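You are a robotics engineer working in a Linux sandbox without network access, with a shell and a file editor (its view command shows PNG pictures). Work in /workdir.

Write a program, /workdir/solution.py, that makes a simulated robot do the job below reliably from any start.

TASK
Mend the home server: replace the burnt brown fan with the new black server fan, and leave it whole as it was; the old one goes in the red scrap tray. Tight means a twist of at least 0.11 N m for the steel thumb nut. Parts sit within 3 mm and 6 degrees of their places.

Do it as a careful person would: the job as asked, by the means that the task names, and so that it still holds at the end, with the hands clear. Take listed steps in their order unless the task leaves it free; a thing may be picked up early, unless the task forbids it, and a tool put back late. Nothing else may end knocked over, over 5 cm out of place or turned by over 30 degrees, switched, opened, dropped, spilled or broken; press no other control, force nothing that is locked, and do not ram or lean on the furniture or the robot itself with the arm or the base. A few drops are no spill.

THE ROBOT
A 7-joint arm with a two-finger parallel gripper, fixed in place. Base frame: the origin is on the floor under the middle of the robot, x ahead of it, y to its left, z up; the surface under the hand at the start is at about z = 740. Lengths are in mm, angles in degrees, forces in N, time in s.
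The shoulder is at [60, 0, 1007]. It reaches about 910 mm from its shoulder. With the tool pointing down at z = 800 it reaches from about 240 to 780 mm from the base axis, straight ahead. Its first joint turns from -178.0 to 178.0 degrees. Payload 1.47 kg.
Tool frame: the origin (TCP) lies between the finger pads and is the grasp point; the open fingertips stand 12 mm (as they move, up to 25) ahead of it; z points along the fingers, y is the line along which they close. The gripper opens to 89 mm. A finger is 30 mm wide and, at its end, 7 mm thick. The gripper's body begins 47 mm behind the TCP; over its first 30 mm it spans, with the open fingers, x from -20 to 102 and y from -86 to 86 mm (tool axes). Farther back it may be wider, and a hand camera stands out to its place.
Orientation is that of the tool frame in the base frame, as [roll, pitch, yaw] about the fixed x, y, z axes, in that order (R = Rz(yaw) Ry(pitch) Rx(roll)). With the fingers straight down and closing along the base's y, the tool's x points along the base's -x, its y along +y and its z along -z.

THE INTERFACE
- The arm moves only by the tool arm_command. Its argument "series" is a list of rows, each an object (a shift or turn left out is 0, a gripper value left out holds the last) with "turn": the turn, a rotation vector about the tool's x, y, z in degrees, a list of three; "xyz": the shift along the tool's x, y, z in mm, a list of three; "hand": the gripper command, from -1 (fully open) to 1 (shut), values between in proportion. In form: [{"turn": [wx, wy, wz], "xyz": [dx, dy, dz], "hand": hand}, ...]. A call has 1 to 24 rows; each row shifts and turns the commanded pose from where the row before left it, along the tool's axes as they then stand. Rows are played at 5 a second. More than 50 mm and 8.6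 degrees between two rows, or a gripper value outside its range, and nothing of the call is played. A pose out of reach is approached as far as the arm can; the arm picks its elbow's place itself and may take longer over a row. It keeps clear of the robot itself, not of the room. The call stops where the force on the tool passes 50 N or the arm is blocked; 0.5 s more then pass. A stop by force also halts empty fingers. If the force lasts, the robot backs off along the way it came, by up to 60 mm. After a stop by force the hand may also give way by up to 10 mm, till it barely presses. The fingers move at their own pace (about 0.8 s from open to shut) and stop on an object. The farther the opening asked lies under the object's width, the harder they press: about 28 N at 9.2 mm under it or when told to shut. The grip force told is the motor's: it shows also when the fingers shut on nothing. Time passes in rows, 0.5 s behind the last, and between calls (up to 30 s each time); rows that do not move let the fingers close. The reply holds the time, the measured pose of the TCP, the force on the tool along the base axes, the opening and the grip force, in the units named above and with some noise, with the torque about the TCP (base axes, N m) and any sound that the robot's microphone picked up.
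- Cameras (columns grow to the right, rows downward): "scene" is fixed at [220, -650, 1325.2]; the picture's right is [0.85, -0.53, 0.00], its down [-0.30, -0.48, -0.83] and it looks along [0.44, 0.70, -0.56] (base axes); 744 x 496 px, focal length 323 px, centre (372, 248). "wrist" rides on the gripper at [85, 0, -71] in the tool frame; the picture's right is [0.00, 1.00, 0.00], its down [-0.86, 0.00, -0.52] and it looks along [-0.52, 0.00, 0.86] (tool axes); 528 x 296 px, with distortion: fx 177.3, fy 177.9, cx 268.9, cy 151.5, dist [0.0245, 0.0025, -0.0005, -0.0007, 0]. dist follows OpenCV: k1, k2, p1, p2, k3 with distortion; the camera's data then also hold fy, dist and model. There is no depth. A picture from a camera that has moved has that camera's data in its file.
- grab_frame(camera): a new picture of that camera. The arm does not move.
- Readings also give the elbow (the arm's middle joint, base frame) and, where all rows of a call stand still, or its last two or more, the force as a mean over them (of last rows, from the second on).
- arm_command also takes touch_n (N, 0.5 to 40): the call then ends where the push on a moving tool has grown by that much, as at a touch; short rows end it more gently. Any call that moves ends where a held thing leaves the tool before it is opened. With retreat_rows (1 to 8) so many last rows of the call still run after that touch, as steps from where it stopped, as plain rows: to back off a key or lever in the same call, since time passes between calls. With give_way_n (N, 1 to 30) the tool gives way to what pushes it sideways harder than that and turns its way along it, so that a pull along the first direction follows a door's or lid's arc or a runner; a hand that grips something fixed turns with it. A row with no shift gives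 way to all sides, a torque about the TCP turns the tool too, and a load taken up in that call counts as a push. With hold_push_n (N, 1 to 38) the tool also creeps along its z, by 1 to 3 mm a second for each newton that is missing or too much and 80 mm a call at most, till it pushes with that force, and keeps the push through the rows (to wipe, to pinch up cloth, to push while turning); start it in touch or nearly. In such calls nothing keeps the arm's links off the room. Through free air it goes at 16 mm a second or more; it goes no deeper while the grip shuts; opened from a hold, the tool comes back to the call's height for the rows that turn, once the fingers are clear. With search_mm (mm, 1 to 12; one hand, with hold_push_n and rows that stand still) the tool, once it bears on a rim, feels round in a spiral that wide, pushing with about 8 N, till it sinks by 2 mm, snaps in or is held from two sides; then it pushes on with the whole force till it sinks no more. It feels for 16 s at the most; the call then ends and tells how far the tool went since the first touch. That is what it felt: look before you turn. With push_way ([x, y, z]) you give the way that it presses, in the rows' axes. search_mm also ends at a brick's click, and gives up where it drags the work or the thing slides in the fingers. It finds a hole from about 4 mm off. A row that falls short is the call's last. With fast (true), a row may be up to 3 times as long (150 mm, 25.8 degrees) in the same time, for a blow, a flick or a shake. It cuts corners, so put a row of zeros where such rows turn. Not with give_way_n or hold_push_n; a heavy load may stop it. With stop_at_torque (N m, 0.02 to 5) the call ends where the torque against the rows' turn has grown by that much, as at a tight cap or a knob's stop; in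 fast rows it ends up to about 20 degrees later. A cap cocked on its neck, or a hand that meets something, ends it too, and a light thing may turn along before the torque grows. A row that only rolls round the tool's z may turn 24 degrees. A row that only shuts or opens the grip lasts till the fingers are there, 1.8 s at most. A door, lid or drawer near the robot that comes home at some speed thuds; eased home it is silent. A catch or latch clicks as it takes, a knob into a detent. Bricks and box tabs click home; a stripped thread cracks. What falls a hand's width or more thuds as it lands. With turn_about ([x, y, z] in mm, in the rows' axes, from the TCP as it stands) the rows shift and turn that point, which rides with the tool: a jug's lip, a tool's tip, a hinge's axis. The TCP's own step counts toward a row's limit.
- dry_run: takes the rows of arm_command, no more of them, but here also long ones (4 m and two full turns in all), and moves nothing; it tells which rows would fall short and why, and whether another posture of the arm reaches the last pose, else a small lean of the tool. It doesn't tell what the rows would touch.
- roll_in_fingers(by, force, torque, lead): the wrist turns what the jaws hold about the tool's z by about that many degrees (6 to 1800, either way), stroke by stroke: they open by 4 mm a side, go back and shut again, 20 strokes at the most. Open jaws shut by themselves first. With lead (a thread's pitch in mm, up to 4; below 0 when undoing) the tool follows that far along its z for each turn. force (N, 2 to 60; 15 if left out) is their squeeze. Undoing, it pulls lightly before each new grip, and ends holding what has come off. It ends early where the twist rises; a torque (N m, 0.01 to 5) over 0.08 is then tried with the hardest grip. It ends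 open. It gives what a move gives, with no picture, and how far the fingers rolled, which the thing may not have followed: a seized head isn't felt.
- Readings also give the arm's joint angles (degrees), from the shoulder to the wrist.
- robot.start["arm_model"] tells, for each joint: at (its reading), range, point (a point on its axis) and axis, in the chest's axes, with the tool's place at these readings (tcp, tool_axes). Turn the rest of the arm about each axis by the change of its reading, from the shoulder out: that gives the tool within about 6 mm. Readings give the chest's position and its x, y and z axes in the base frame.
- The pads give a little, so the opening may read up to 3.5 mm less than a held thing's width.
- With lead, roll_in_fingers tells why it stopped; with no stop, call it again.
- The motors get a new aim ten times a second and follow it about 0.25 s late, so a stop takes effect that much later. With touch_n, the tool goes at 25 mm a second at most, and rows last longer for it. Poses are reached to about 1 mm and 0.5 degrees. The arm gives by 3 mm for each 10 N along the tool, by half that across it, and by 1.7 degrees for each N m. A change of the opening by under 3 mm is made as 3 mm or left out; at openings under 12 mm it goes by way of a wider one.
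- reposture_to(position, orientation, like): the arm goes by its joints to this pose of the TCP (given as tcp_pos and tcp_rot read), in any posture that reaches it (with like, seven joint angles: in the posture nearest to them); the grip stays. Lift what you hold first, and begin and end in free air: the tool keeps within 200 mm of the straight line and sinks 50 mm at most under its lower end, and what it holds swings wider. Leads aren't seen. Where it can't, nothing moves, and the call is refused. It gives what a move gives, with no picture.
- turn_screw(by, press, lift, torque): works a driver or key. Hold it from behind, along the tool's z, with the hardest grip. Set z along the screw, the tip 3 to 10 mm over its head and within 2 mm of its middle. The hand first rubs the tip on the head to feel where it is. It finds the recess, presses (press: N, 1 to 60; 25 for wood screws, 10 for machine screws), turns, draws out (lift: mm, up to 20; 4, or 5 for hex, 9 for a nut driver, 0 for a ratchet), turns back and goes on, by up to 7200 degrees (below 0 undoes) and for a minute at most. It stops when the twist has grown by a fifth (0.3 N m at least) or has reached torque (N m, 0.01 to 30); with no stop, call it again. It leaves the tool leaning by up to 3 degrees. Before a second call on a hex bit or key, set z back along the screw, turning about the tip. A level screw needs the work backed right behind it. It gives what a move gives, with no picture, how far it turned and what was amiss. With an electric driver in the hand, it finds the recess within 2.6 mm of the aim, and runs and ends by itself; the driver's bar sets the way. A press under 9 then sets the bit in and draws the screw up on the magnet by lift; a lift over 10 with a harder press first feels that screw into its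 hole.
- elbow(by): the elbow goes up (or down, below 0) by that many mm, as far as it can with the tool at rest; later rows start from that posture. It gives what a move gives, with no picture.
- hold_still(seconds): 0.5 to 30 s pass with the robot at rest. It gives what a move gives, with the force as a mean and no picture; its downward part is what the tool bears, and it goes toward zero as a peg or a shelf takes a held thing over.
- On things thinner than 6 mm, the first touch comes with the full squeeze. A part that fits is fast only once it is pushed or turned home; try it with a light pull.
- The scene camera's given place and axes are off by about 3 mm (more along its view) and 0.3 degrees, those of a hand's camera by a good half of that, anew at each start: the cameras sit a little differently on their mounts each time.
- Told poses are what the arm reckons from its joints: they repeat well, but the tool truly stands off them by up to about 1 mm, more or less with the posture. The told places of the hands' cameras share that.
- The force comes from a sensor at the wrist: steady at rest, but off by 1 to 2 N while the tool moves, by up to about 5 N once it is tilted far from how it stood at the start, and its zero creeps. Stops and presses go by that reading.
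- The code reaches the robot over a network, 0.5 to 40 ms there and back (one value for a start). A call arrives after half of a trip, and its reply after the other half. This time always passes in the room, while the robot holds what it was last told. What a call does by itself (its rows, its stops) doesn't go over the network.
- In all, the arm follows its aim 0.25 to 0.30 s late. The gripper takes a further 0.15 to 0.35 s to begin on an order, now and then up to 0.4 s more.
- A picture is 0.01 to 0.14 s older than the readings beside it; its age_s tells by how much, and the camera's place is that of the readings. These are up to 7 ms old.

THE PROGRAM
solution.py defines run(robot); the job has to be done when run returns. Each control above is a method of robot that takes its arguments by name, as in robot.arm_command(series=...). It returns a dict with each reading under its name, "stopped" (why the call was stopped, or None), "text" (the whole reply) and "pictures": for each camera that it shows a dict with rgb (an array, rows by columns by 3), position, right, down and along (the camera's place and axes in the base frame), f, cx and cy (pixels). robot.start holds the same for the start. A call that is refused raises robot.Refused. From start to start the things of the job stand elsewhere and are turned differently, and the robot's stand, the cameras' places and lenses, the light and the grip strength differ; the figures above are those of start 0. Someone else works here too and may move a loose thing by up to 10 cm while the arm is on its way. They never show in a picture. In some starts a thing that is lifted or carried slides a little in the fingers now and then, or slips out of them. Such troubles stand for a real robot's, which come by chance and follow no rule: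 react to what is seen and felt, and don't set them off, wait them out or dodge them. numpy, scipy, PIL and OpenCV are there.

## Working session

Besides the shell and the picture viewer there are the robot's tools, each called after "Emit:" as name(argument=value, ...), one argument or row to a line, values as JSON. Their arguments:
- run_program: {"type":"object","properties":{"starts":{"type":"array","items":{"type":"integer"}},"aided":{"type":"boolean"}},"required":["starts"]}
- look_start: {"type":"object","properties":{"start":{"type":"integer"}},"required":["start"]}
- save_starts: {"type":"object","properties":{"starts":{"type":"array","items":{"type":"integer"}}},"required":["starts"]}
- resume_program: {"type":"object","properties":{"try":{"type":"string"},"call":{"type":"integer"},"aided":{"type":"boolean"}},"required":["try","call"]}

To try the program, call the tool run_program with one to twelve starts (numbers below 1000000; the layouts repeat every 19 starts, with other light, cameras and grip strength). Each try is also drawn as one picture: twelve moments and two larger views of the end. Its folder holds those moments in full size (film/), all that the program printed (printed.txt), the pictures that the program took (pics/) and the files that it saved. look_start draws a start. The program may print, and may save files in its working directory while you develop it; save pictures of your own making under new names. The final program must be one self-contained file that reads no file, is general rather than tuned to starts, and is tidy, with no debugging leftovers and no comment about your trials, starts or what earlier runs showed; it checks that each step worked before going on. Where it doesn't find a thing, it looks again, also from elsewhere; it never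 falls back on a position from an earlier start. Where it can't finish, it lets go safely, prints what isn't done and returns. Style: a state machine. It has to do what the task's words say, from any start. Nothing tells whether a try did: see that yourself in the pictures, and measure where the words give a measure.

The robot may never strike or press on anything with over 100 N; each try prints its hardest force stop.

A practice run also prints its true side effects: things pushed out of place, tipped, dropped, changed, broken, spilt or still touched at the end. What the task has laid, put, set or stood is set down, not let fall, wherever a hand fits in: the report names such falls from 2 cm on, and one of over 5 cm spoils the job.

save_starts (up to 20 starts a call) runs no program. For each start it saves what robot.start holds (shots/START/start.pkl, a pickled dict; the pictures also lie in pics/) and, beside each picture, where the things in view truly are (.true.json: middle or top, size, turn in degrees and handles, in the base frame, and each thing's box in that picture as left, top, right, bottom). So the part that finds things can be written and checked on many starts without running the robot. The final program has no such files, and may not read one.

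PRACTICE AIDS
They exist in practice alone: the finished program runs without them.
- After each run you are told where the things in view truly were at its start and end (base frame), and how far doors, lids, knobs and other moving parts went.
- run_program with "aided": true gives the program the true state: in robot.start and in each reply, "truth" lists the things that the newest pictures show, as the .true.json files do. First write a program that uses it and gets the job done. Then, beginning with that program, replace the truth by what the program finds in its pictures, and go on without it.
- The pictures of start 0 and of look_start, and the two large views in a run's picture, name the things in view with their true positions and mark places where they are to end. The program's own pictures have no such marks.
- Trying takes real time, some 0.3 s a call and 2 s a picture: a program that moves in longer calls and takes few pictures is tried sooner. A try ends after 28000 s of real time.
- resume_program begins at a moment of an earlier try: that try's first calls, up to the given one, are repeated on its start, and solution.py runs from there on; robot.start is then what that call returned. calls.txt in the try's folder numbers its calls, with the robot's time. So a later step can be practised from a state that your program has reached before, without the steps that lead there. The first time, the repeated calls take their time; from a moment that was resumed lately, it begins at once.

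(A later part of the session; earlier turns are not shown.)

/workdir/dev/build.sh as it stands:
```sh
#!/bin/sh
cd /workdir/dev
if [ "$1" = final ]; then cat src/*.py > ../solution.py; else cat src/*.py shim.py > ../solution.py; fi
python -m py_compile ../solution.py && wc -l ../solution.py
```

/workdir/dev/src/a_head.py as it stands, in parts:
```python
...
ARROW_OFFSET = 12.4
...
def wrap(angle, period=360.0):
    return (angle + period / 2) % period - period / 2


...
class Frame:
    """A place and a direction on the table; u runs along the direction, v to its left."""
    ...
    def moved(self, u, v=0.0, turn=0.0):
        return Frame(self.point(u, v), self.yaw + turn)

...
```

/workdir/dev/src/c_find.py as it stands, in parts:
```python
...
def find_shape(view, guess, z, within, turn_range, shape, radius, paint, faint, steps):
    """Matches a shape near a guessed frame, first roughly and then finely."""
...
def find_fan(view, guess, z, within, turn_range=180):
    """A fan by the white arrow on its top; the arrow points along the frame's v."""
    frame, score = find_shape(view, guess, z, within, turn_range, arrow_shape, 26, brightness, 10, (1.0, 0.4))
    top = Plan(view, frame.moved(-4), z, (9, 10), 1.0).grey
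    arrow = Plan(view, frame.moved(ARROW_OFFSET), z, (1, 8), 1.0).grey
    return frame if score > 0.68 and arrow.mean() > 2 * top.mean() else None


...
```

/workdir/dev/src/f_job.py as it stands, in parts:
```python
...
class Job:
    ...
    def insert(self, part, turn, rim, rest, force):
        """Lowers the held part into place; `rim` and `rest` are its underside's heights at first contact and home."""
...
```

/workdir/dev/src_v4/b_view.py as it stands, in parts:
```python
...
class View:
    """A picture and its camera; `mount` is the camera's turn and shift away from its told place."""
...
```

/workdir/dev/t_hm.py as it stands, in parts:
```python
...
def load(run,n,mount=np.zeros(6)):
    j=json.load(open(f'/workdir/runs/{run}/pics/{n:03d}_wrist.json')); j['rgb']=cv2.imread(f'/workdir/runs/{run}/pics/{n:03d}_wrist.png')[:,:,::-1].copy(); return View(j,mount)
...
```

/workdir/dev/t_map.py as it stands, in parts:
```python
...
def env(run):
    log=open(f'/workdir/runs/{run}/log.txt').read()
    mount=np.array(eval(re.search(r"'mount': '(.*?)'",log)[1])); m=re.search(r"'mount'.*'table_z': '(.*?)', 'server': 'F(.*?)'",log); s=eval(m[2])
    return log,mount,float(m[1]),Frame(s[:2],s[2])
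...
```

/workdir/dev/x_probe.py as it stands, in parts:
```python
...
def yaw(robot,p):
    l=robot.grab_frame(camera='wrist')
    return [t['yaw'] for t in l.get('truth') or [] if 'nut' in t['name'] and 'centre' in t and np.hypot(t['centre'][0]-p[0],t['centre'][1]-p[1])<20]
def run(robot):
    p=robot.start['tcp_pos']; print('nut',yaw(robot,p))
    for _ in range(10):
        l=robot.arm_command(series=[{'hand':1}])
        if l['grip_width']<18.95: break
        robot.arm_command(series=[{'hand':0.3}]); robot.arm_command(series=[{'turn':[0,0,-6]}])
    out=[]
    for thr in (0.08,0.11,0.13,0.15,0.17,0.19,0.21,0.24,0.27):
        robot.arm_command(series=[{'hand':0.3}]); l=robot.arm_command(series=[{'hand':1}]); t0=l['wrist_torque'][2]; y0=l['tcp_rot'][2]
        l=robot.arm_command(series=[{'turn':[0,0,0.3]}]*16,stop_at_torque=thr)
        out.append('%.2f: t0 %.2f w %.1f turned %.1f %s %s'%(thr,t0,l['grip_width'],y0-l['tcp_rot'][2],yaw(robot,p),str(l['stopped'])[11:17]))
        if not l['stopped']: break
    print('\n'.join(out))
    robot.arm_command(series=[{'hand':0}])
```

```bash
cd /workdir && sh dev/build.sh final && cmp solution.py dev/final_v1.py && cmp solution.py runs/031_start1008/solution.py && echo same
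```

```text
2021 ../solution.py
same
```

Emit:
run_program(
  starts=[1012,1013,1014,1015,1016,1017,1018,1019,1020,1021,1022,1023],
)

```text
start 1012: the program ran to its end; ended at 742 s after 426 calls; force stops 0; side effects: none; picture: runs/033_start1012/film.png
truly, at the start (base frame, mm): open home server middle [371.0, 491.0, 770.0], turned -56.0 degrees; black server fan middle [325.0, 523.0, 765.0], turned -56.0 degrees; black server fan middle [692.0, 397.0, 760.0], turned 25.0 degrees; black server fan middle [383.0, 437.0, 765.0], turned -56.0 degrees; blue fan bar middle [354.0, 480.0, 793.0], turned -56.0 degrees; steel thumb nut middle [304.0, 555.0, 794.0], turned -56.0 degrees; steel thumb nut middle [404.0, 405.0, 794.0], turned -56.0 degrees; burnt brown fan middle [354.0, 480.0, 765.0], turned -56.0 degrees; red scrap tray top [145.0, 670.0, 744.0], turned -36.0 degrees; red scrap tray middle [145.0, 670.0, 754.0], turned -36.0 degrees
truly, at the end (base frame, mm): open home server middle [371.0, 491.0, 770.0], turned -56.0 degrees; black server fan middle [325.0, 523.0, 765.0], turned -56.0 degrees; black server fan middle [354.0, 480.0, 765.0], turned -56.0 degrees; black server fan middle [382.0, 436.0, 765.0], turned -56.0 degrees; blue fan bar middle [353.0, 480.0, 793.0], turned -56.0 degrees; steel thumb nut middle [304.0, 555.0, 794.0], turned -120.0 degrees; steel thumb nut middle [404.0, 405.0, 794.0], turned -87.0 degrees; burnt brown fan middle [143.0, 671.0, 764.0], turned -35.0 degrees; red scrap tray top [145.0, 670.0, 744.0], turned -36.0 degrees; server leaflet middle [520.0, 690.0, 883.0], turned -37.0 degrees; red scrap tray middle [145.0, 670.0, 754.0], turned -36.0 degrees
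Done: the new fan is in, the bar is clamped, and the burnt fan is in the tray.

start 1013: the program ran to its end; ended at 711 s after 415 calls; force stops 0; side effects: none; picture: runs/033_start1013/film.png
truly, at the start (base frame, mm): open home server middle [378.0, 603.0, 770.0], turned -44.0 degrees; black server fan middle [326.0, 624.0, 765.0], turned -44.0 degrees; black server fan middle [544.0, 491.0, 760.0], turned 13.0 degrees; black server fan middle [401.0, 552.0, 765.0], turned -44.0 degrees; blue fan bar middle [363.0, 588.0, 793.0], turned -44.0 degrees; steel thumb nut middle [299.0, 651.0, 794.0], turned -44.0 degrees; steel thumb nut middle [428.0, 525.0, 794.0], turned -44.0 degrees; burnt brown fan middle [363.0, 588.0, 765.0], turned -44.0 degrees; red scrap tray top [192.0, 744.0, 744.0], turned -35.0 degrees
truly, at the end (base frame, mm): open home server middle [377.0, 603.0, 770.0], turned -44.0 degrees; black server fan middle [326.0, 624.0, 765.0], turned -44.0 degrees; black server fan middle [363.0, 588.0, 765.0], turned -44.0 degrees; black server fan middle [400.0, 551.0, 765.0], turned -44.0 degrees; blue fan bar middle [362.0, 588.0, 793.0], turned -44.0 degrees; steel thumb nut middle [299.0, 651.0, 794.0], turned -128.0 degrees; steel thumb nut middle [428.0, 525.0, 794.0], turned -39.0 degrees; burnt brown fan middle [192.0, 733.0, 764.0], turned -124.0 degrees; red scrap tray top [192.0, 744.0, 744.0], turned -35.0 degrees; server leaflet middle [526.0, 776.0, 883.0], turned -33.0 degrees; red scrap tray middle [192.0, 744.0, 754.0], turned -35.0 degrees
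Done: the new fan is in, the bar is clamped, and the burnt fan is in the tray.

start 1014: the program ran to its end; ended at 923 s after 535 calls; force stops 0; side effects: none; picture: runs/033_start1014/film.png
truly, at the start (base frame, mm): open home server middle [479.0, 410.0, 770.0], turned -31.0 degrees; black server fan middle [424.0, 419.0, 765.0], turned -31.0 degrees; black server fan middle [601.0, 215.0, 760.0], turned -12.0 degrees; black server fan middle [513.0, 365.0, 765.0], turned -31.0 degrees; blue fan bar middle [469.0, 392.0, 793.0], turned -31.0 degrees; steel thumb nut middle [392.0, 438.0, 794.0], turned -31.0 degrees; steel thumb nut middle [546.0, 346.0, 794.0], turned -31.0 degrees; burnt brown fan middle [469.0, 392.0, 765.0], turned -31.0 degrees; red scrap tray top [263.0, 581.0, 744.0], turned -37.0 degrees; red scrap tray middle [263.0, 581.0, 754.0], turned -37.0 degrees
truly, at the end (base frame, mm): open home server middle [478.0, 408.0, 770.0], turned -31.0 degrees; black server fan middle [423.0, 417.0, 765.0], turned -31.0 degrees; black server fan middle [467.0, 391.0, 765.0], turned -31.0 degrees; black server fan middle [512.0, 364.0, 765.0], turned -31.0 degrees; blue fan bar middle [467.0, 391.0, 793.0], turned -31.0 degrees; steel thumb nut middle [390.0, 437.0, 794.0], turned -69.0 degrees; steel thumb nut middle [545.0, 345.0, 794.0], turned -15.0 degrees; burnt brown fan middle [263.0, 582.0, 764.0], turned -37.0 degrees; red scrap tray top [263.0, 581.0, 744.0], turned -37.0 degrees; server leaflet middle [676.0, 550.0, 883.0], turned -36.0 degrees; red scrap tray middle [263.0, 581.0, 754.0], turned -37.0 degrees
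fit_fan: the hand met something on its way
fit_fan: the new fan did not go in
fit_fan: the hand met something on its way
fit_fan: the new fan did not go in
fit_fan: the hand met something on its way
fit_fan: the new fan did not go in
fit_fan: the hand met something on its way
fit_fan: the new fan did not go in
Done: the new fan is in, the bar is clamped, and the burnt fan is in the tray.

start 1015: the program ran to its end; ended at 741 s after 432 calls; force stops 0; side effects: none; picture: runs/033_start1015/film.png
truly, at the start (base frame, mm): open home server middle [587.0, 266.0, 770.0], turned -54.0 degrees; black server fan middle [539.0, 296.0, 765.0], turned -54.0 degrees; black server fan middle [821.0, 119.0, 760.0], turned -96.0 degrees; black server fan middle [601.0, 212.0, 765.0], turned -54.0 degrees; blue fan bar middle [570.0, 254.0, 793.0], turned -54.0 degrees; steel thumb nut middle [517.0, 327.0, 794.0], turned -54.0 degrees; steel thumb nut middle [623.0, 182.0, 794.0], turned -54.0 degrees; burnt brown fan middle [570.0, 254.0, 765.0], turned -54.0 degrees; red scrap tray top [436.0, 493.0, 744.0], turned -52.0 degrees; red scrap tray middle [436.0, 493.0, 754.0], turned -52.0 degrees
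truly, at the end (base frame, mm): open home server middle [586.0, 266.0, 770.0], turned -53.0 degrees; black server fan middle [538.0, 295.0, 765.0], turned -54.0 degrees; black server fan middle [569.0, 254.0, 765.0], turned -54.0 degrees; black server fan middle [600.0, 211.0, 765.0], turned -53.0 degrees; blue fan bar middle [569.0, 254.0, 793.0], turned -54.0 degrees; steel thumb nut middle [516.0, 326.0, 794.0], turned -104.0 degrees; steel thumb nut middle [623.0, 181.0, 794.0], turned -34.0 degrees; burnt brown fan middle [436.0, 493.0, 764.0], turned -52.0 degrees; red scrap tray top [436.0, 493.0, 744.0], turned -52.0 degrees; server leaflet middle [745.0, 428.0, 883.0], turned -51.0 degrees; red scrap tray middle [436.0, 493.0, 754.0], turned -52.0 degrees
Done: the new fan is in, the bar is clamped, and the burnt fan is in the tray.

start 1016: the program ran to its end; ended at 773 s after 445 calls; force stops 0; side effects: none; picture: runs/033_start1016/film.png
truly, at the start (base frame, mm): open home server middle [498.0, 390.0, 770.0], turned -41.0 degrees; black server fan middle [445.0, 408.0, 765.0], turned -41.0 degrees; black server fan middle [623.0, 179.0, 760.0], turned 41.0 degrees; black server fan middle [524.0, 340.0, 765.0], turned -41.0 degrees; blue fan bar middle [484.0, 374.0, 793.0], turned -41.0 degrees; steel thumb nut middle [416.0, 433.0, 794.0], turned -41.0 degrees; steel thumb nut middle [552.0, 315.0, 794.0], turned -41.0 degrees; burnt brown fan middle [484.0, 374.0, 765.0], turned -41.0 degrees; red scrap tray top [307.0, 601.0, 744.0], turned -47.0 degrees
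truly, at the end (base frame, mm): open home server middle [497.0, 389.0, 770.0], turned -41.0 degrees; black server fan middle [444.0, 408.0, 765.0], turned -41.0 degrees; black server fan middle [484.0, 373.0, 765.0], turned -41.0 degrees; black server fan middle [523.0, 339.0, 765.0], turned -41.0 degrees; blue fan bar middle [483.0, 374.0, 793.0], turned -41.0 degrees; steel thumb nut middle [416.0, 433.0, 794.0], turned -85.0 degrees; steel thumb nut middle [552.0, 315.0, 794.0], turned -24.0 degrees; burnt brown fan middle [306.0, 602.0, 764.0], turned -46.0 degrees; red scrap tray top [307.0, 601.0, 744.0], turned -47.0 degrees; server leaflet middle [648.0, 564.0, 883.0], turned -48.0 degrees; red scrap tray middle [307.0, 601.0, 754.0], turned -47.0 degrees
Done: the new fan is in, the bar is clamped, and the burnt fan is in the tray.

start 1017: the program ran to its end; ended at 735 s after 426 calls; force stops 0; side effects: none; picture: runs/033_start1017/film.png
truly, at the start (base frame, mm): open home server middle [451.0, 376.0, 770.0], turned -50.0 degrees; black server fan middle [401.0, 403.0, 765.0], turned -50.0 degrees; black server fan middle [716.0, 298.0, 760.0], turned 108.0 degrees; black server fan middle [469.0, 323.0, 765.0], turned -50.0 degrees; blue fan bar middle [435.0, 363.0, 793.0], turned -50.0 degrees; steel thumb nut middle [377.0, 432.0, 794.0], turned -50.0 degrees; steel thumb nut middle [493.0, 294.0, 794.0], turned -50.0 degrees; burnt brown fan middle [435.0, 363.0, 765.0], turned -50.0 degrees; red scrap tray top [187.0, 570.0, 744.0], turned -35.0 degrees; red scrap tray middle [187.0, 570.0, 754.0], turned -35.0 degrees
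truly, at the end (base frame, mm): open home server middle [450.0, 376.0, 770.0], turned -50.0 degrees; black server fan middle [401.0, 402.0, 765.0], turned -50.0 degrees; black server fan middle [435.0, 363.0, 765.0], turned -50.0 degrees; black server fan middle [468.0, 323.0, 765.0], turned -50.0 degrees; blue fan bar middle [434.0, 363.0, 793.0], turned -50.0 degrees; steel thumb nut middle [377.0, 431.0, 794.0], turned -111.0 degrees; steel thumb nut middle [493.0, 294.0, 794.0], turned -47.0 degrees; burnt brown fan middle [187.0, 571.0, 764.0], turned -35.0 degrees; red scrap tray top [187.0, 570.0, 744.0], turned -35.0 degrees; server leaflet middle [555.0, 591.0, 883.0], turned -35.0 degrees
Done: the new fan is in, the bar is clamped, and the burnt fan is in the tray.

start 1018: the program ran to its end; ended at 714 s after 424 calls; force stops 0; side effects: none; picture: runs/033_start1018/film.png
truly, at the start (base frame, mm): open home server middle [388.0, 459.0, 770.0], turned -50.0 degrees; black server fan middle [339.0, 486.0, 765.0], turned -50.0 degrees; black server fan middle [696.0, 314.0, 760.0], turned -70.0 degrees; black server fan middle [405.0, 406.0, 765.0], turned -50.0 degrees; blue fan bar middle [372.0, 446.0, 793.0], turned -50.0 degrees; steel thumb nut middle [314.0, 515.0, 794.0], turned -50.0 degrees; steel thumb nut middle [429.0, 377.0, 794.0], turned -50.0 degrees; burnt brown fan middle [372.0, 446.0, 765.0], turned -50.0 degrees; red scrap tray top [174.0, 603.0, 744.0], turned -32.0 degrees; red scrap tray middle [174.0, 603.0, 754.0], turned -32.0 degrees
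truly, at the end (base frame, mm): open home server middle [388.0, 459.0, 770.0], turned -50.0 degrees; black server fan middle [338.0, 486.0, 765.0], turned -50.0 degrees; black server fan middle [372.0, 446.0, 765.0], turned -50.0 degrees; black server fan middle [405.0, 406.0, 765.0], turned -50.0 degrees; blue fan bar middle [371.0, 446.0, 793.0], turned -51.0 degrees; steel thumb nut middle [314.0, 515.0, 794.0], turned -103.0 degrees; steel thumb nut middle [429.0, 377.0, 794.0], turned -52.0 degrees; burnt brown fan middle [173.0, 604.0, 764.0], turned -31.0 degrees; red scrap tray top [174.0, 603.0, 744.0], turned -32.0 degrees; server leaflet middle [556.0, 639.0, 883.0], turned -31.0 degrees; red scrap tray middle [174.0, 603.0, 754.0], turned -32.0 degrees
Done: the new fan is in, the bar is clamped, and the burnt fan is in the tray.

start 1019: the program ran to its end; ended at 775 s after 451 calls; force stops 0; side effects: none; picture: runs/033_start1019/film.png
truly, at the start (base frame, mm): open home server middle [431.0, 410.0, 770.0], turned -23.0 degrees; black server fan middle [375.0, 411.0, 765.0], turned -23.0 degrees; black server fan middle [652.0, 356.0, 760.0], turned -36.0 degrees; black server fan middle [472.0, 371.0, 765.0], turned -23.0 degrees; blue fan bar middle [423.0, 391.0, 793.0], turned -23.0 degrees; steel thumb nut middle [340.0, 426.0, 794.0], turned -23.0 degrees; steel thumb nut middle [507.0, 357.0, 794.0], turned -23.0 degrees; burnt brown fan middle [423.0, 391.0, 765.0], turned -23.0 degrees; red scrap tray top [264.0, 584.0, 744.0], turned -38.0 degrees; red scrap tray middle [264.0, 584.0, 754.0], turned -38.0 degrees
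truly, at the end (base frame, mm): open home server middle [431.0, 409.0, 770.0], turned -23.0 degrees; black server fan middle [375.0, 410.0, 765.0], turned -23.0 degrees; black server fan middle [423.0, 390.0, 765.0], turned -23.0 degrees; black server fan middle [470.0, 369.0, 765.0], turned -23.0 degrees; blue fan bar middle [422.0, 390.0, 793.0], turned -24.0 degrees; steel thumb nut middle [340.0, 425.0, 794.0], turned 141.0 degrees; steel thumb nut middle [505.0, 354.0, 794.0], turned -3.0 degrees; burnt brown fan middle [264.0, 585.0, 764.0], turned -38.0 degrees; red scrap tray top [265.0, 585.0, 744.0], turned -37.0 degrees; server leaflet middle [635.0, 572.0, 883.0], turned -39.0 degrees; red scrap tray middle [265.0, 585.0, 754.0], turned -37.0 degrees
fetch: the left nut slipped
Done: the new fan is in, the bar is clamped, and the burnt fan is in the tray.

start 1020: the program ran to its end; ended at 705 s after 410 calls; force stops 0; side effects: none; picture: runs/033_start1020/film.png
truly, at the start (base frame, mm): open home server middle [574.0, 154.0, 770.0], turned -41.0 degrees; black server fan middle [521.0, 172.0, 765.0], turned -41.0 degrees; black server fan middle [682.0, -8.0, 760.0], turned 85.0 degrees; black server fan middle [600.0, 104.0, 765.0], turned -41.0 degrees; blue fan bar middle [560.0, 138.0, 793.0], turned -41.0 degrees; steel thumb nut middle [493.0, 197.0, 794.0], turned -41.0 degrees; steel thumb nut middle [628.0, 79.0, 794.0], turned -41.0 degrees; burnt brown fan middle [560.0, 138.0, 765.0], turned -41.0 degrees; red scrap tray top [403.0, 417.0, 744.0], turned -52.0 degrees; red scrap tray middle [403.0, 417.0, 754.0], turned -52.0 degrees
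truly, at the end (base frame, mm): open home server middle [574.0, 154.0, 770.0], turned -41.0 degrees; black server fan middle [521.0, 172.0, 765.0], turned -41.0 degrees; black server fan middle [561.0, 138.0, 765.0], turned -41.0 degrees; black server fan middle [599.0, 104.0, 765.0], turned -41.0 degrees; blue fan bar middle [560.0, 138.0, 793.0], turned -41.0 degrees; steel thumb nut middle [493.0, 198.0, 794.0], turned -70.0 degrees; steel thumb nut middle [628.0, 79.0, 794.0], turned -17.0 degrees; burnt brown fan middle [403.0, 419.0, 764.0], turned -52.0 degrees; red scrap tray top [403.0, 417.0, 744.0], turned -52.0 degrees; server leaflet middle [757.0, 311.0, 883.0], turned -49.0 degrees
Done: the new fan is in, the bar is clamped, and the burnt fan is in the tray.

start 1021: the program ran to its end; ended at 744 s after 445 calls; force stops 0; side effects: none; picture: runs/033_start1021/film.png
truly, at the start (base frame, mm): open home server middle [454.0, 355.0, 770.0], turned -55.0 degrees; black server fan middle [408.0, 386.0, 765.0], turned -55.0 degrees; black server fan middle [596.0, 161.0, 760.0], turned 87.0 degrees; black server fan middle [468.0, 301.0, 765.0], turned -55.0 degrees; blue fan bar middle [438.0, 343.0, 793.0], turned -55.0 degrees; steel thumb nut middle [386.0, 417.0, 794.0], turned -55.0 degrees; steel thumb nut middle [490.0, 270.0, 794.0], turned -55.0 degrees; burnt brown fan middle [438.0, 343.0, 765.0], turned -55.0 degrees; red scrap tray top [242.0, 576.0, 744.0], turned -41.0 degrees
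truly, at the end (base frame, mm): open home server middle [454.0, 355.0, 770.0], turned -55.0 degrees; black server fan middle [407.0, 386.0, 765.0], turned -55.0 degrees; black server fan middle [438.0, 343.0, 765.0], turned -54.0 degrees; black server fan middle [467.0, 301.0, 765.0], turned -55.0 degrees; blue fan bar middle [437.0, 344.0, 793.0], turned -55.0 degrees; steel thumb nut middle [386.0, 417.0, 794.0], turned -118.0 degrees; steel thumb nut middle [490.0, 270.0, 794.0], turned -62.0 degrees; burnt brown fan middle [241.0, 577.0, 764.0], turned -41.0 degrees; red scrap tray top [242.0, 576.0, 744.0], turned -41.0 degrees; server leaflet middle [511.0, 625.0, 883.0], turned -43.0 degrees
Done: the new fan is in, the bar is clamped, and the burnt fan is in the tray.

start 1022: the program ran to its end; ended at 830 s after 474 calls; force stops 0; side effects: none; picture: runs/033_start1022/film.png
truly, at the start (base frame, mm): open home server middle [616.0, 340.0, 770.0], turned -61.0 degrees; black server fan middle [573.0, 376.0, 765.0], turned -61.0 degrees; black server fan middle [798.0, 228.0, 760.0], turned 36.0 degrees; black server fan middle [623.0, 285.0, 765.0], turned -61.0 degrees; blue fan bar middle [598.0, 330.0, 793.0], turned -61.0 degrees; steel thumb nut middle [555.0, 409.0, 794.0], turned -61.0 degrees; steel thumb nut middle [641.0, 251.0, 794.0], turned -61.0 degrees; burnt brown fan middle [598.0, 330.0, 765.0], turned -61.0 degrees; red scrap tray top [416.0, 548.0, 744.0], turned -45.0 degrees
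truly, at the end (base frame, mm): open home server middle [616.0, 340.0, 770.0], turned -62.0 degrees; black server fan middle [572.0, 376.0, 765.0], turned -62.0 degrees; black server fan middle [597.0, 331.0, 765.0], turned -62.0 degrees; black server fan middle [622.0, 284.0, 765.0], turned -62.0 degrees; blue fan bar middle [597.0, 330.0, 793.0], turned -62.0 degrees; steel thumb nut middle [555.0, 409.0, 794.0], turned 58.0 degrees; steel thumb nut middle [640.0, 251.0, 794.0], turned -48.0 degrees; burnt brown fan middle [415.0, 550.0, 764.0], turned -44.0 degrees; red scrap tray top [415.0, 549.0, 744.0], turned -44.0 degrees; server leaflet middle [759.0, 525.0, 883.0], turned -45.0 degrees; red scrap tray middle [415.0, 549.0, 754.0], turned -44.0 degrees
park: the left nut slipped
Done: the new fan is in, the bar is clamped, and the burnt fan is in the tray.

start 1023: the program ran to its end; ended at 692 s after 413 calls; force stops 0; side effects: none; picture: runs/033_start1023/film.png
truly, at the start (base frame, mm): open home server middle [435.0, 357.0, 770.0], turned -46.0 degrees; black server fan middle [384.0, 380.0, 765.0], turned -46.0 degrees; black server fan middle [637.0, 229.0, 760.0], turned -92.0 degrees; black server fan middle [457.0, 306.0, 765.0], turned -46.0 degrees; blue fan bar middle [420.0, 343.0, 793.0], turned -46.0 degrees; steel thumb nut middle [357.0, 407.0, 794.0], turned -46.0 degrees; steel thumb nut middle [483.0, 278.0, 794.0], turned -46.0 degrees; burnt brown fan middle [420.0, 343.0, 765.0], turned -46.0 degrees; red scrap tray top [247.0, 533.0, 744.0], turned -41.0 degrees; server leaflet middle [588.0, 533.0, 883.0], turned -45.0 degrees
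truly, at the end (base frame, mm): open home server middle [435.0, 357.0, 770.0], turned -46.0 degrees; black server fan middle [383.0, 379.0, 765.0], turned -46.0 degrees; black server fan middle [420.0, 342.0, 765.0], turned -46.0 degrees; black server fan middle [456.0, 305.0, 765.0], turned -46.0 degrees; blue fan bar middle [419.0, 343.0, 793.0], turned -46.0 degrees; steel thumb nut middle [357.0, 407.0, 794.0], turned -112.0 degrees; steel thumb nut middle [483.0, 278.0, 794.0], turned -47.0 degrees; burnt brown fan middle [246.0, 534.0, 764.0], turned -41.0 degrees; red scrap tray top [247.0, 533.0, 744.0], turned -41.0 degrees; server leaflet middle [588.0, 533.0, 883.0], turned -45.0 degrees; red scrap tray middle [247.0, 533.0, 754.0], turned -41.0 degrees
Done: the new fan is in, the bar is clamped, and the burnt fan is in the tray.
```

```bash
cd /workdir && sh dev/build.sh
```

```text
2158 ../solution.py
```

Emit:
run_program(
  starts=[1014],
  aided=true,
)

```text
start 1014: the program ran to its end; ended at 701 s after 418 calls; force stops 0; side effects: none; picture: runs/034_start1014/film.png
truly, at the start (base frame, mm): open home server middle [479.0, 410.0, 770.0], turned -31.0 degrees; black server fan middle [424.0, 419.0, 765.0], turned -31.0 degrees; black server fan middle [601.0, 215.0, 760.0], turned -12.0 degrees; black server fan middle [513.0, 365.0, 765.0], turned -31.0 degrees; blue fan bar middle [469.0, 392.0, 793.0], turned -31.0 degrees; steel thumb nut middle [392.0, 438.0, 794.0], turned -31.0 degrees; steel thumb nut middle [546.0, 346.0, 794.0], turned -31.0 degrees; burnt brown fan middle [469.0, 392.0, 765.0], turned -31.0 degrees; red scrap tray top [263.0, 581.0, 744.0], turned -37.0 degrees; red scrap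 tray middle [263.0, 581.0, 754.0], turned -37.0 degrees
truly, at the end (base frame, mm): open home server middle [479.0, 409.0, 770.0], turned -31.0 degrees; black server fan middle [424.0, 418.0, 765.0], turned -31.0 degrees; black server fan middle [469.0, 392.0, 765.0], turned -31.0 degrees; black server fan middle [513.0, 364.0, 765.0], turned -31.0 degrees; blue fan bar middle [469.0, 391.0, 793.0], turned -31.0 degrees; steel thumb nut middle [391.0, 438.0, 794.0], turned -80.0 degrees; steel thumb nut middle [546.0, 345.0, 794.0], turned -13.0 degrees; burnt brown fan middle [264.0, 582.0, 764.0], turned -37.0 degrees; red scrap tray top [263.0, 581.0, 744.0], turned -37.0 degrees; server leaflet middle [676.0, 550.0, 883.0], turned -36.0 degrees; red scrap tray middle [263.0, 581.0, 754.0], turned -37.0 degrees
[418] Done: the new fan is in, the bar is clamped, and the burnt fan is in the tray.
calls 418 t 701.0
```

```bash
cd /workdir && sh dev/build.sh final; sed -n 205,275p runs/033_start1014/calls.txt | tr '\n' ';' | sed 's/arm_command/a/g; s/grab_frame/PIC/g; s/ s / /g'; echo; ls runs/033_start1014/pics | grep png | tr '\n' ' '; echo; awk '/^== fetch new fan/{f=1} f{print; n++} n>38{exit}' runs/034_start1014/log.txt | cut -c1-200
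```

```text
2021 ../solution.py
205 334.2 PIC;206 335.5 elbow;207 338.0 a;208 338.8 a;209 338.8 PIC;210 340.0 a;211 340.0 PIC;212 341.4 a;213 341.4 PIC;214 346.0 a;215 347.9 a;216 347.9 PIC;217 349.3 a;218 349.3 PIC;219 351.4 a;220 351.5 PIC;221 353.0 a;222 353.0 PIC;223 357.8 a;224 359.0 a;225 359.0 PIC;226 360.6 a;227 360.6 PIC;228 362.1 a;229 362.1 PIC;230 363.7 a;231 365.4 a;232 366.5 a;233 366.5 PIC;234 368.1 a;235 372.9 a;236 372.9 PIC;237 374.3 a;238 375.7 a;239 376.6 a;240 377.5 a;241 377.5 PIC;242 379.2 a;243 381.3 a;244 398.4 a;245 399.5 a;246 400.4 a;247 403.5 a;248 403.5 PIC;249 404.6 a;250 408.7 a;251 409.8 a;252 411.3 a;253 412.8 a;254 412.8 PIC;255 414.9 a;256 416.6 a;257 418.4 a;258 418.4 PIC;259 420.0 a;260 422.9 a;261 422.9 PIC;262 424.6 a;263 426.0 a;264 426.9 a;265 427.8 a;266 427.8 PIC;267 429.5 a;268 431.6 a;269 448.7 a;270 449.8 a;271 450.7 a;272 453.7 a;273 453.7 PIC;274 454.9 a;275 459.0 a;
000_scene.png 000_wrist.png 004_wrist.png 007_wrist.png 009_wrist.png 012_wrist.png 014_wrist.png 016_wrist.png 019_wrist.png 021_wrist.png 023_wrist.png 031_wrist.png 033_wrist.png 037_wrist.png 039_wrist.png 043_wrist.png 047_wrist.png 049_wrist.png 051_wrist.png 055_wrist.png 057_wrist.png 061_wrist.png 129_wrist.png 137_wrist.png 201_wrist.png 208_wrist.png 213_wrist.png 217_wrist.png 225_wrist.png 229_wrist.png 233_wrist.png 240_wrist.png 244_wrist.png 246_wrist.png 248_wrist.png 252_wrist.png 254_wrist.png 256_wrist.png 258_wrist.png 261_wrist.png 263_wrist.png 265_wrist.png 270_wrist.png 273_wrist.png 278_wrist.png 286_wrist.png 292_wrist.png 296_wrist.png 300_wrist.png 305_wrist.png 313_wrist.png 319_wrist.png 323_wrist.png 326_wrist.png 332_wrist.png 341_wrist.png 347_wrist.png 351_wrist.png 355_wrist.png 361_wrist.png 370_wrist.png 376_wrist.png 380_wrist.png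 382_wrist.png 386_wrist.png 391_wrist.png 400_wrist.png 403_wrist.png 405_wrist.png 409_wrist.png 414_wrist.png 425_wrist.png 428_wrist.png 432_wrist.png 438_wrist.png 445_wrist.png 506_wrist.png 508_wrist.png 512_wrist.png 515_wrist.png 525_wrist.png 586_wrist.png 
== fetch new fan call 218 t 348.8
    {'table_z': '740.10', 'server': 'F(468.1,391.6,-30.84)', 'tray': 'F(263.2,581.7,-36.12)', 'air': '0.00'}
  > grasp_for = P(601.4,215.0,785.1,f-11.0,l0,t0)
219 arm_ 7  t 350.9 [601.2, 214.6, 860.4] [-180.0, -0.2, -11.1] F [0.9, 0.3, 0.4] T -0.01 w 60.0 0.1 J [-10, 6, 55, 29] e [-0.2, -0.4, 0.3] 
220 PIC 
  > find_fan = F(600.8,215.7,-11.02)
  > spot = F(600.8,215.7,-11.02)
  > grasp_for = P(600.8,215.7,785.1,f-11.0,l0,t0)
221 arm_ 2  t 352.4 [600.9, 215.3, 829.9] [-180.0, -0.2, -11.1] F [0.9, -0.1, 0.3] T -0.01 w 60.0 0.1 J [-10, 6, 51, 29] e [0.1, -0.5, -0.2] 
222 PIC 
  > find_fan = F(600.9,215.5,-11.02)
  > spot = F(600.9,215.5,-11.02)
  > grasp_for = P(600.9,215.5,785.1,f-11.0,l0,t0)
  > lower_round P(600.9,215.5,785.1,f-11.0,l0,t0) 44
223 arm_ 2  t 353.8 [600.8, 215.4, 807.1] [-180.0, -0.1, -11.0] F [1.3, 0.1, 0.8] T -0.02 w 44.1 0.1 J [-9, 7, 48, 28] e [-0.2, -0.0, 0.0] 
224 arm_ 6 {'touch_n': 6} t 355.5 [600.8, 215.4, 784.8] [-180.0, -0.2, -11.0] F [0.6, 0.0, 0.3] T -0.01 w 44.1 0.0 J [-9, 7, 45, 28] e [-0.2, -0.1, -0.3] 
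225 arm_ 1  t 356.9 [600.8, 215.4, 784.8] [-180.0, -0.2, -11.0] F [0.5, 0.2, 0.4] T -0.01 w 27.9 28.2 J [-9, 7, 45, 28] e [-0.2, -0.1, -0.3] 
226 PIC black server fan [601, 216, 760] y-11.0 t0
  > find_fan = F(600.7,216.5,-11.01)
  > offset_in_hand = -0.35
227 arm_ 5  t 358.4 [601.1, 215.6, 859.6] [-180.0, -0.2, -11.0] F [0.7, 0.3, 0.1] T -0.01 w 27.9 28.3 J [-10, 5, 54, 29] e [0.2, 0.2, -0.5] 
== fit_fan new fan call 227 t 358.4
    {'table_z': '740.10', 'server': 'F(468.1,391.6,-30.84)', 'tray': 'F(263.2,581.7,-36.12)', 'air': '0.00'}
228 arm_ 10  t 360.9 [468.0, 392.0, 860.2] [-180.0, -0.1, -30.5] F [0.9, 0.0, 0.0] T -0.01 w 27.9 27.8 J [-7, 4, 53, 72] e [-0.1, 0.4, 0.1] 
229 PIC black server fan [468, 392, 835] y-31.0 t0 ; black server fan [513, 365, 765] y-31.0 t0
  > like = (F(468.6,391.6,-30.82),0.82)
  > find_fan = F(468.5,392.9,-30.81)
  > offset_in_hand = -0.05
230 arm_ 5  t 362.6 [469.2, 391.2, 816.1] [-180.0, -0.1, -31.0] F [0.9, -0.1, -0.2] T -0.01 w 27.9 28.0 J [-7, 4, 47, 72] e [0.3, -0.1, -0.3] 
231 arm_ 23 {'touch_n': 5} t 367.4 [469.0, 391.7, 790.0] [179.9, -0.2, -31.0] F [0.1, 0.0, 0.6] T -0.02 w 27.9 28.2 J [-6, 4, 44, 72] e [0.1, 0.3, 6.9] stopped in row 22: the force on the tool changed
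232 arm_ 5 {'touch_n': 12} t 369.3 [469.1, 391.7, 790.0] [179.9, -0.2, -31.0] F [0.6, -0.4, 0.6] T -0.02 w 27.9 28.5 J [-6, 4, 44, 72] e [0.2, 0.3, 6.0] stopped in row 5: the force on the tool changed
233 arm_ 1  t 370.6 [469.1, 391.8, 790.0] [179.9, -0.1, -31.0] F [0.6, -0.3, 0.3] T -0.02 w 44.1 0.1 J [-6, 4, 44, 72] e [0.2, 0.4, 0.0] 
234 arm_ 5  t 372.2 [469.0, 391.0, 860.1] [-180.0, -0.2, -31.0] F [0.9, 0.0, 0.3] T -0.01 w 44.1 0.0 J [-7, 3, 53, 73] e [0.1, -0.4, 0.0] 
235 arm_ 1  t 372.9 [468.4, 392.1, 860.0] [179.9, -0.2, -31.0] F [0.8, -0.4, 0.6] T -0.02 w 44.1 0.0 J [-7, 3, 53, 73] e [-0.2, 0.5, -0.1] 
236 PIC black server fan [424, 418, 765] y-31.0 t0 ; black server fan [469, 392, 765] y-31.0 t0
  > like = (F(468.7,391.3,-30.94),0.79)
  > find_fan = F(469.2,392.3,-30.94)
== fetch bar call 236 t 372.9
    {'table_z': '740.10', 'server': 'F(468.7,391.3,-30.94)', 'tray': 'F(263.2,581.7,-36.12)', 'air': '0.00'}
```

```bash
cd /workdir && mkdir -p /tmp/v && python - <<'EOF'
import cv2, numpy as np
d='runs/033_start1014/pics/'
n=[258,261,263,265,270,273,278,292,296,300,305,323]
ims=[cv2.putText(cv2.imread(d+'%03d_wrist.png'%k),str(k),(5,20),0,0.7,(0,255,255),2) for k in n]
cv2.imwrite('/tmp/v/a.png',np.vstack([np.hstack(ims[i:i+3]) for i in range(0,12,3)]))
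EOF
```

```text
(no output)
```

View /tmp/v/a.png

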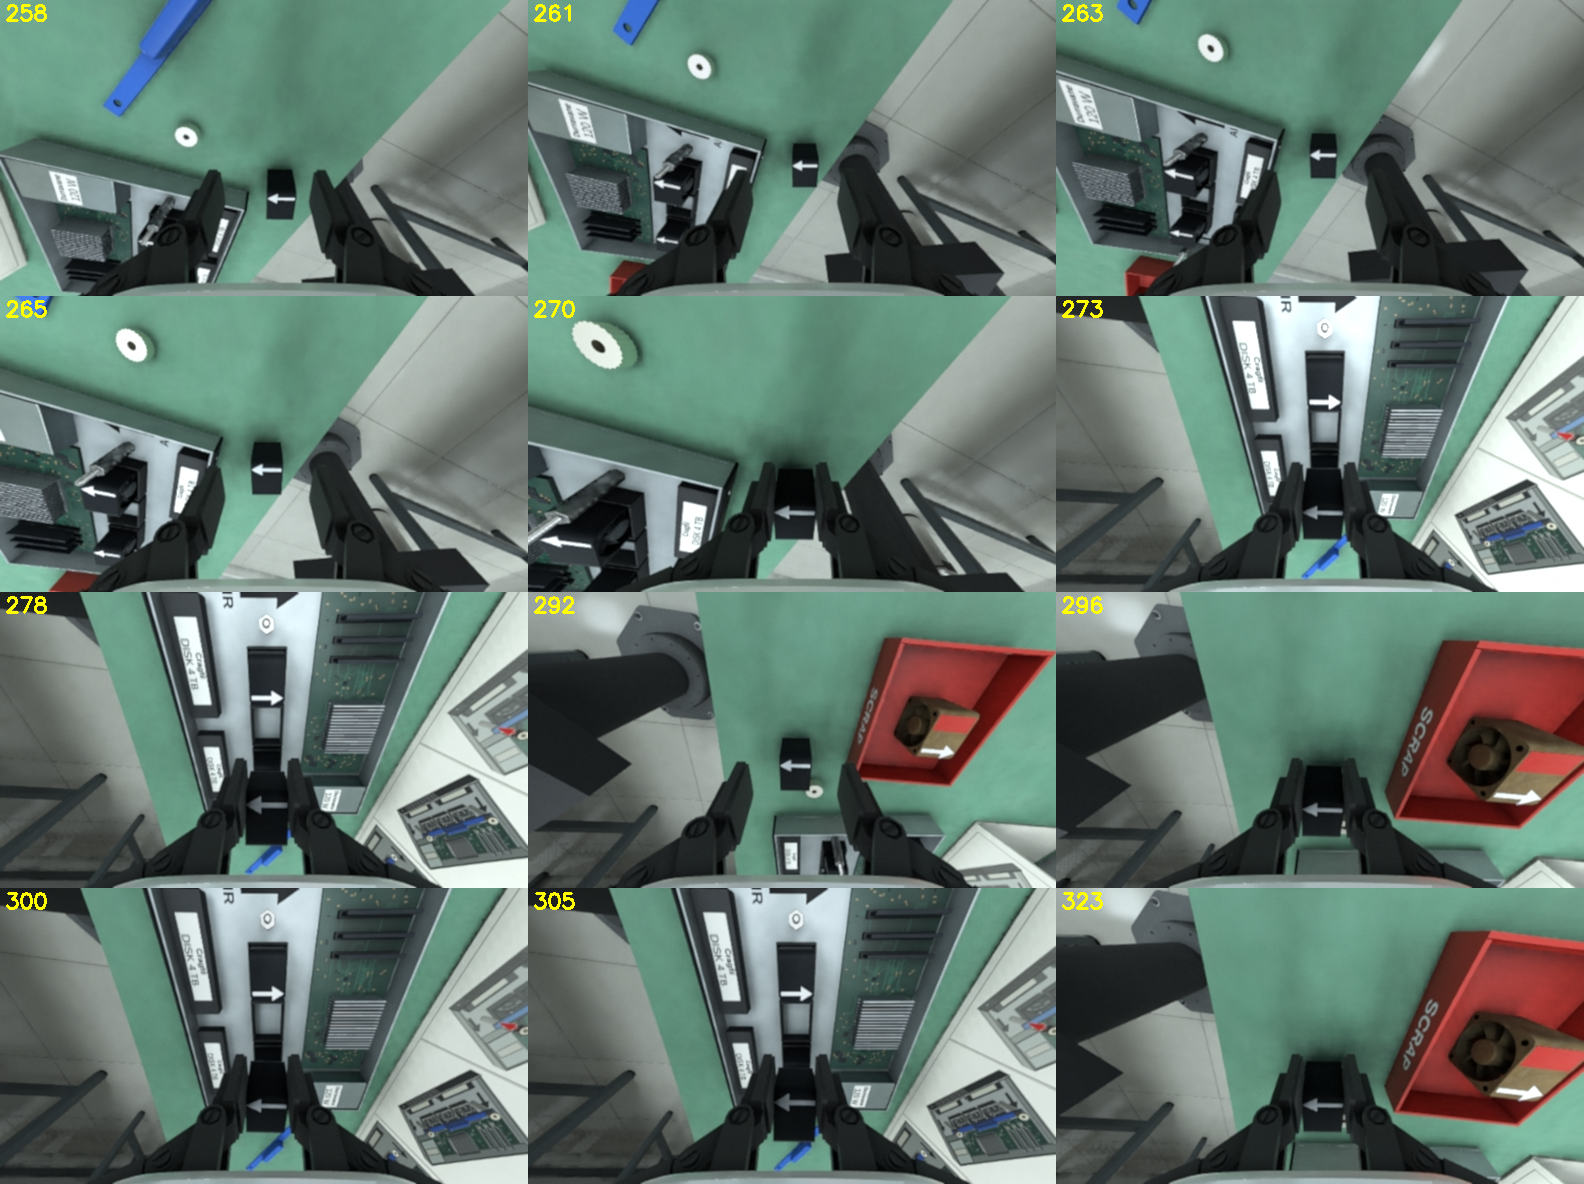

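```bash
cd /workdir && cat dev/t_common.py dev/t_tray.py; head -30 dev/t_map.py
```

```text
import glob,pickle,json,sys,os,numpy as np,cv2
import types
sol=types.ModuleType('sol'); sys.modules['sol']=sol
exec(''.join(open(f).read() for f in sorted(glob.glob('/workdir/dev/src/*.py'))),sol.__dict__)
from sol import *
def rm(r): return Rotation.from_euler('xyz',r,degrees=True).as_matrix()
def L(path,mount=np.zeros(6)):
    d=pickle.load(open('/workdir/runs/'+path+'.pkl','rb')); V=View(d['pic'],mount); V.hide_fingers(np.array(d['tcp_pos']),rm(d['tcp_rot']),d['w']); V.d=d; return V
def truth(V,name): return [t for t in V.d['truth'] if name in t['name'] and 'centre' in t]
def show(ims,n,f='/tmp/v/a.png',sc=1):
    ims=[np.clip(i if i.ndim==3 else np.dstack([i]*3),0,255).astype(np.uint8) for i in ims]
    h=max(i.shape[0] for i in ims);w=max(i.shape[1] for i in ims)
    S=np.zeros((h*((len(ims)+n-1)//n),w*n,3),np.uint8)
    for k,i in enumerate(ims): S[k//n*h:k//n*h+i.shape[0],k%n*w:k%n*w+i.shape[1]]=i
    cv2.imwrite(f,cv2.resize(S[:,:,::-1],None,fx=sc,fy=sc,interpolation=cv2.INTER_AREA if sc<1 else cv2.INTER_CUBIC))
STS=(2,4,5,6,8,13,15,17)
np.set_printoptions(precision=2,suppress=True,linewidth=200)
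from t_map import *
data=[]
for run in sorted(glob.glob('/workdir/runs/01[5689]*')):
    run=os.path.basename(run)
    try: log,m,z,srv=env(run)
    except Exception: continue
    pics=[int(x) for x in re.findall(r'^(\d+) PIC',log,re.M)]
    if '== inspect' not in log or not glob.glob(f'/workdir/runs/{run}/pics/*.png'): continue
    t=eval(re.findall(r'find_tray = F(\(.*?\))',log)[-1]); tray=Frame(t[:2],t[2])
    t=eval(re.findall(r'find_tray = F(\(.*?\))',log)[0]); tray0=Frame(t[:2],t[2])
    c=int(re.search(r'== search_map .* call (\d+)',log)[1])
    vs=[pic(run,p,m) for p in [p for p in pics if p<=c][-5:]]
    data.append((run,z,pic(run,pics[-1],m),tray,min(vs,key=lambda v:distance(v.position,tray0.origin)),tray0))
if __name__=='__main__':
    ims=[]
    for run,z,v,tray,v0,tray0 in data[-21:]:
        a=Plan(v,tray,z+TRAY_RIM,(70,60),1.0); b=Plan(v0,tray0,z+TRAY_RIM,(70,60),1.0)
        ims+=[a.rgb,b.rgb,brownness(a.rgb)*255]
        print(run,np.median(a.rgb[55:65,65:75],(0,1)),np.median(b.rgb[55:65,65:75],(0,1)))
    show(ims,9)
import sys; sys.path.insert(0,'/workdir/dev')
from t_hm import *
def env(run):
    log=open(f'/workdir/runs/{run}/log.txt').read()
    mount=np.array(eval(re.search(r"'mount': '(.*?)'",log)[1])); m=re.search(r"'mount'.*'table_z': '(.*?)', 'server': 'F(.*?)'",log); s=eval(m[2])
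    return log,mount,float(m[1]),Frame(s[:2],s[2])
def tables(run,k=1):
    log,mount,z,srv=env(run); pics=[int(x) for x in re.findall(r'^(\d+) PIC',log,re.M)]
    for c in re.findall(r'== search_map .* call (\d+)',log)[:k]:
        yield Table([pic(run,p,mount) for p in [p for p in pics if p<=int(c)][-5:]],srv,z,np.array([60.,0,1007]))
if __name__=='__main__':
    ims=[]
    for run in sys.argv[1:]:
        log=env(run)[0]
        for T in tables(run):
            im=T.plans[2].rgb*T.plans[2].seen[...,None]; im=im*0.7+np.dstack([T.tall,T.bare,T.top&~T.bare&~T.tall])*70; im=np.ascontiguousarray(im)
            c=lambda p: tuple(int(round(x)) for x in T.cells(np.array(p,float)))
            cv2.circle(im,c((60,0)),int(700/3),(255,255,0),1)
            for p in re.findall(r'clear_parking = P\(([-\d.]+),([-\d.]+)',log)[:3]: cv2.circle(im,c(list(map(float,p))),4,(255,255,255),-1)
            ims.append(im[::-1][40:360,40:360])
    show(ims,4,sc=1)
```

```bash
cd /workdir && head -20 dev/t_hm.py; cat runs/033_start1014/pics/265_wrist.json | head -c 700; cat > /tmp/r1.py <<'EOF'
import sys; sys.path.insert(0,'/workdir/dev')
from t_map import *
log,m,z,srv=env('034_start1014')
def V(k):
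    p='/workdir/runs/033_start1014/pics/%03d_wrist'%k; d=json.load(open(p+'.json')); d['rgb']=cv2.imread(p+'.png')[:,:,::-1]; return View(d,m)
A=(arrow_shape,26,brightness,10,(1.0,0.4))
g=Frame((601.4,215),-11)
for k in (258,261,263,265,270):
    v=V(k)
    for w in (20,110):
        f,s=find_shape(v,g,z+40,w,180,*A); r,s2=find_shape(v,f.moved(2*ARROW_OFFSET,0,180),z+40,4,6,*A)
        print(k,w,f.origin,round(wrap(f.yaw)),round(s,2),'| reversed',r.origin,round(wrap(r.yaw)),round(s2,2))
    g=find_fan(v,g,z+40,20) or find_fan(v,g,z+40,110)
EOF
python /tmp/r1.py
```

```text
from t_common import *
import re
def load(run,n,mount=np.zeros(6)):
    j=json.load(open(f'/workdir/runs/{run}/pics/{n:03d}_wrist.json')); j['rgb']=cv2.imread(f'/workdir/runs/{run}/pics/{n:03d}_wrist.png')[:,:,::-1].copy(); return View(j,mount)
if __name__=='__main__':
    run='010_start32'
    log=open(f'/workdir/runs/{run}/log.txt').read()
    mount=np.array(eval(re.search(r"'mount': '(.*?)'",log)[1])); srv=Frame((559.9,138.6),-41.07); print(mount)
    ims=[]
    for n,z in ((244,743),(244,765),(249,743),(249,765)):
        V=load(run,n,mount); P=Plan(V,srv.moved(0,21),z,(150,125),0.4); im=P.rgb.copy()
        for u in range(-140,141,20):
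            c=int((u/0.4)+P.middle[0]); im[:,c]=im[:,c]*0.6+np.array([100,100,0]); 
        for v in range(-100,141,20):
            r=int(((v-21)/0.4)+P.middle[1]); im[r]=im[r]*0.6+np.array([100,100,0])
        im=np.ascontiguousarray(im[::-1])
        for u in range(-140,141,40): cv2.putText(im,str(u),(int(u/0.4+P.middle[0]),12),0,0.45,(255,255,0))
        for v in range(-100,141,40): cv2.putText(im,str(v),(0,int(-(v-21)/0.4+P.middle[1])),0,0.45,(255,255,0))
        print(n,srv.local(V.position),V.position[2]-740)
        ims.append(im)
{"position": [612.1, 191.6, 901.4], "right": [-0.1843, -0.9828, 0.0008], "down": [-0.8404, 0.158, 0.5184], "along": [-0.5097, 0.0949, -0.8551], "f": 177.3, "cx": 268.9, "cy": 151.5, "fy": 177.9, "dist": [0.0245, 0.0025, -0.0005, -0.0007, 0], "model": "radial", "age_s": 0.031}258 20 [579.62 213.92] 72 0.52 | reversed [583.56 241.75] -98 0.2
258 110 [544.57 214.01] -11 0.94 | reversed [568.66 208.06] 169 0.72
261 20 [529.07 206.79] 169 0.73 | reversed [505.03 212.67] -11 0.94
261 110 [505.05 212.73] -11 0.94 | reversed [529.07 206.74] 169 0.73
263 20 [529.38 206.2 ] 169 0.73 | reversed [505.41 212.51] -11 0.94
263 110 [505.38 212.43] -10 0.94 | reversed [529.4  206.28] 170 0.73
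265 20 [529.16 206.54] 169 0.74 | reversed [505.11 212.54] -11 0.94
265 110 [505.09 212.47] -10 0.94 | reversed [529.17 206.62] 170 0.73
270 20 [528.66 205.99] 169 0.73 | reversed [504.67 212.16] -11 0.91
270 110 [504.71 212.18] -11 0.9 | reversed [528.65 205.92] 169 0.73
```

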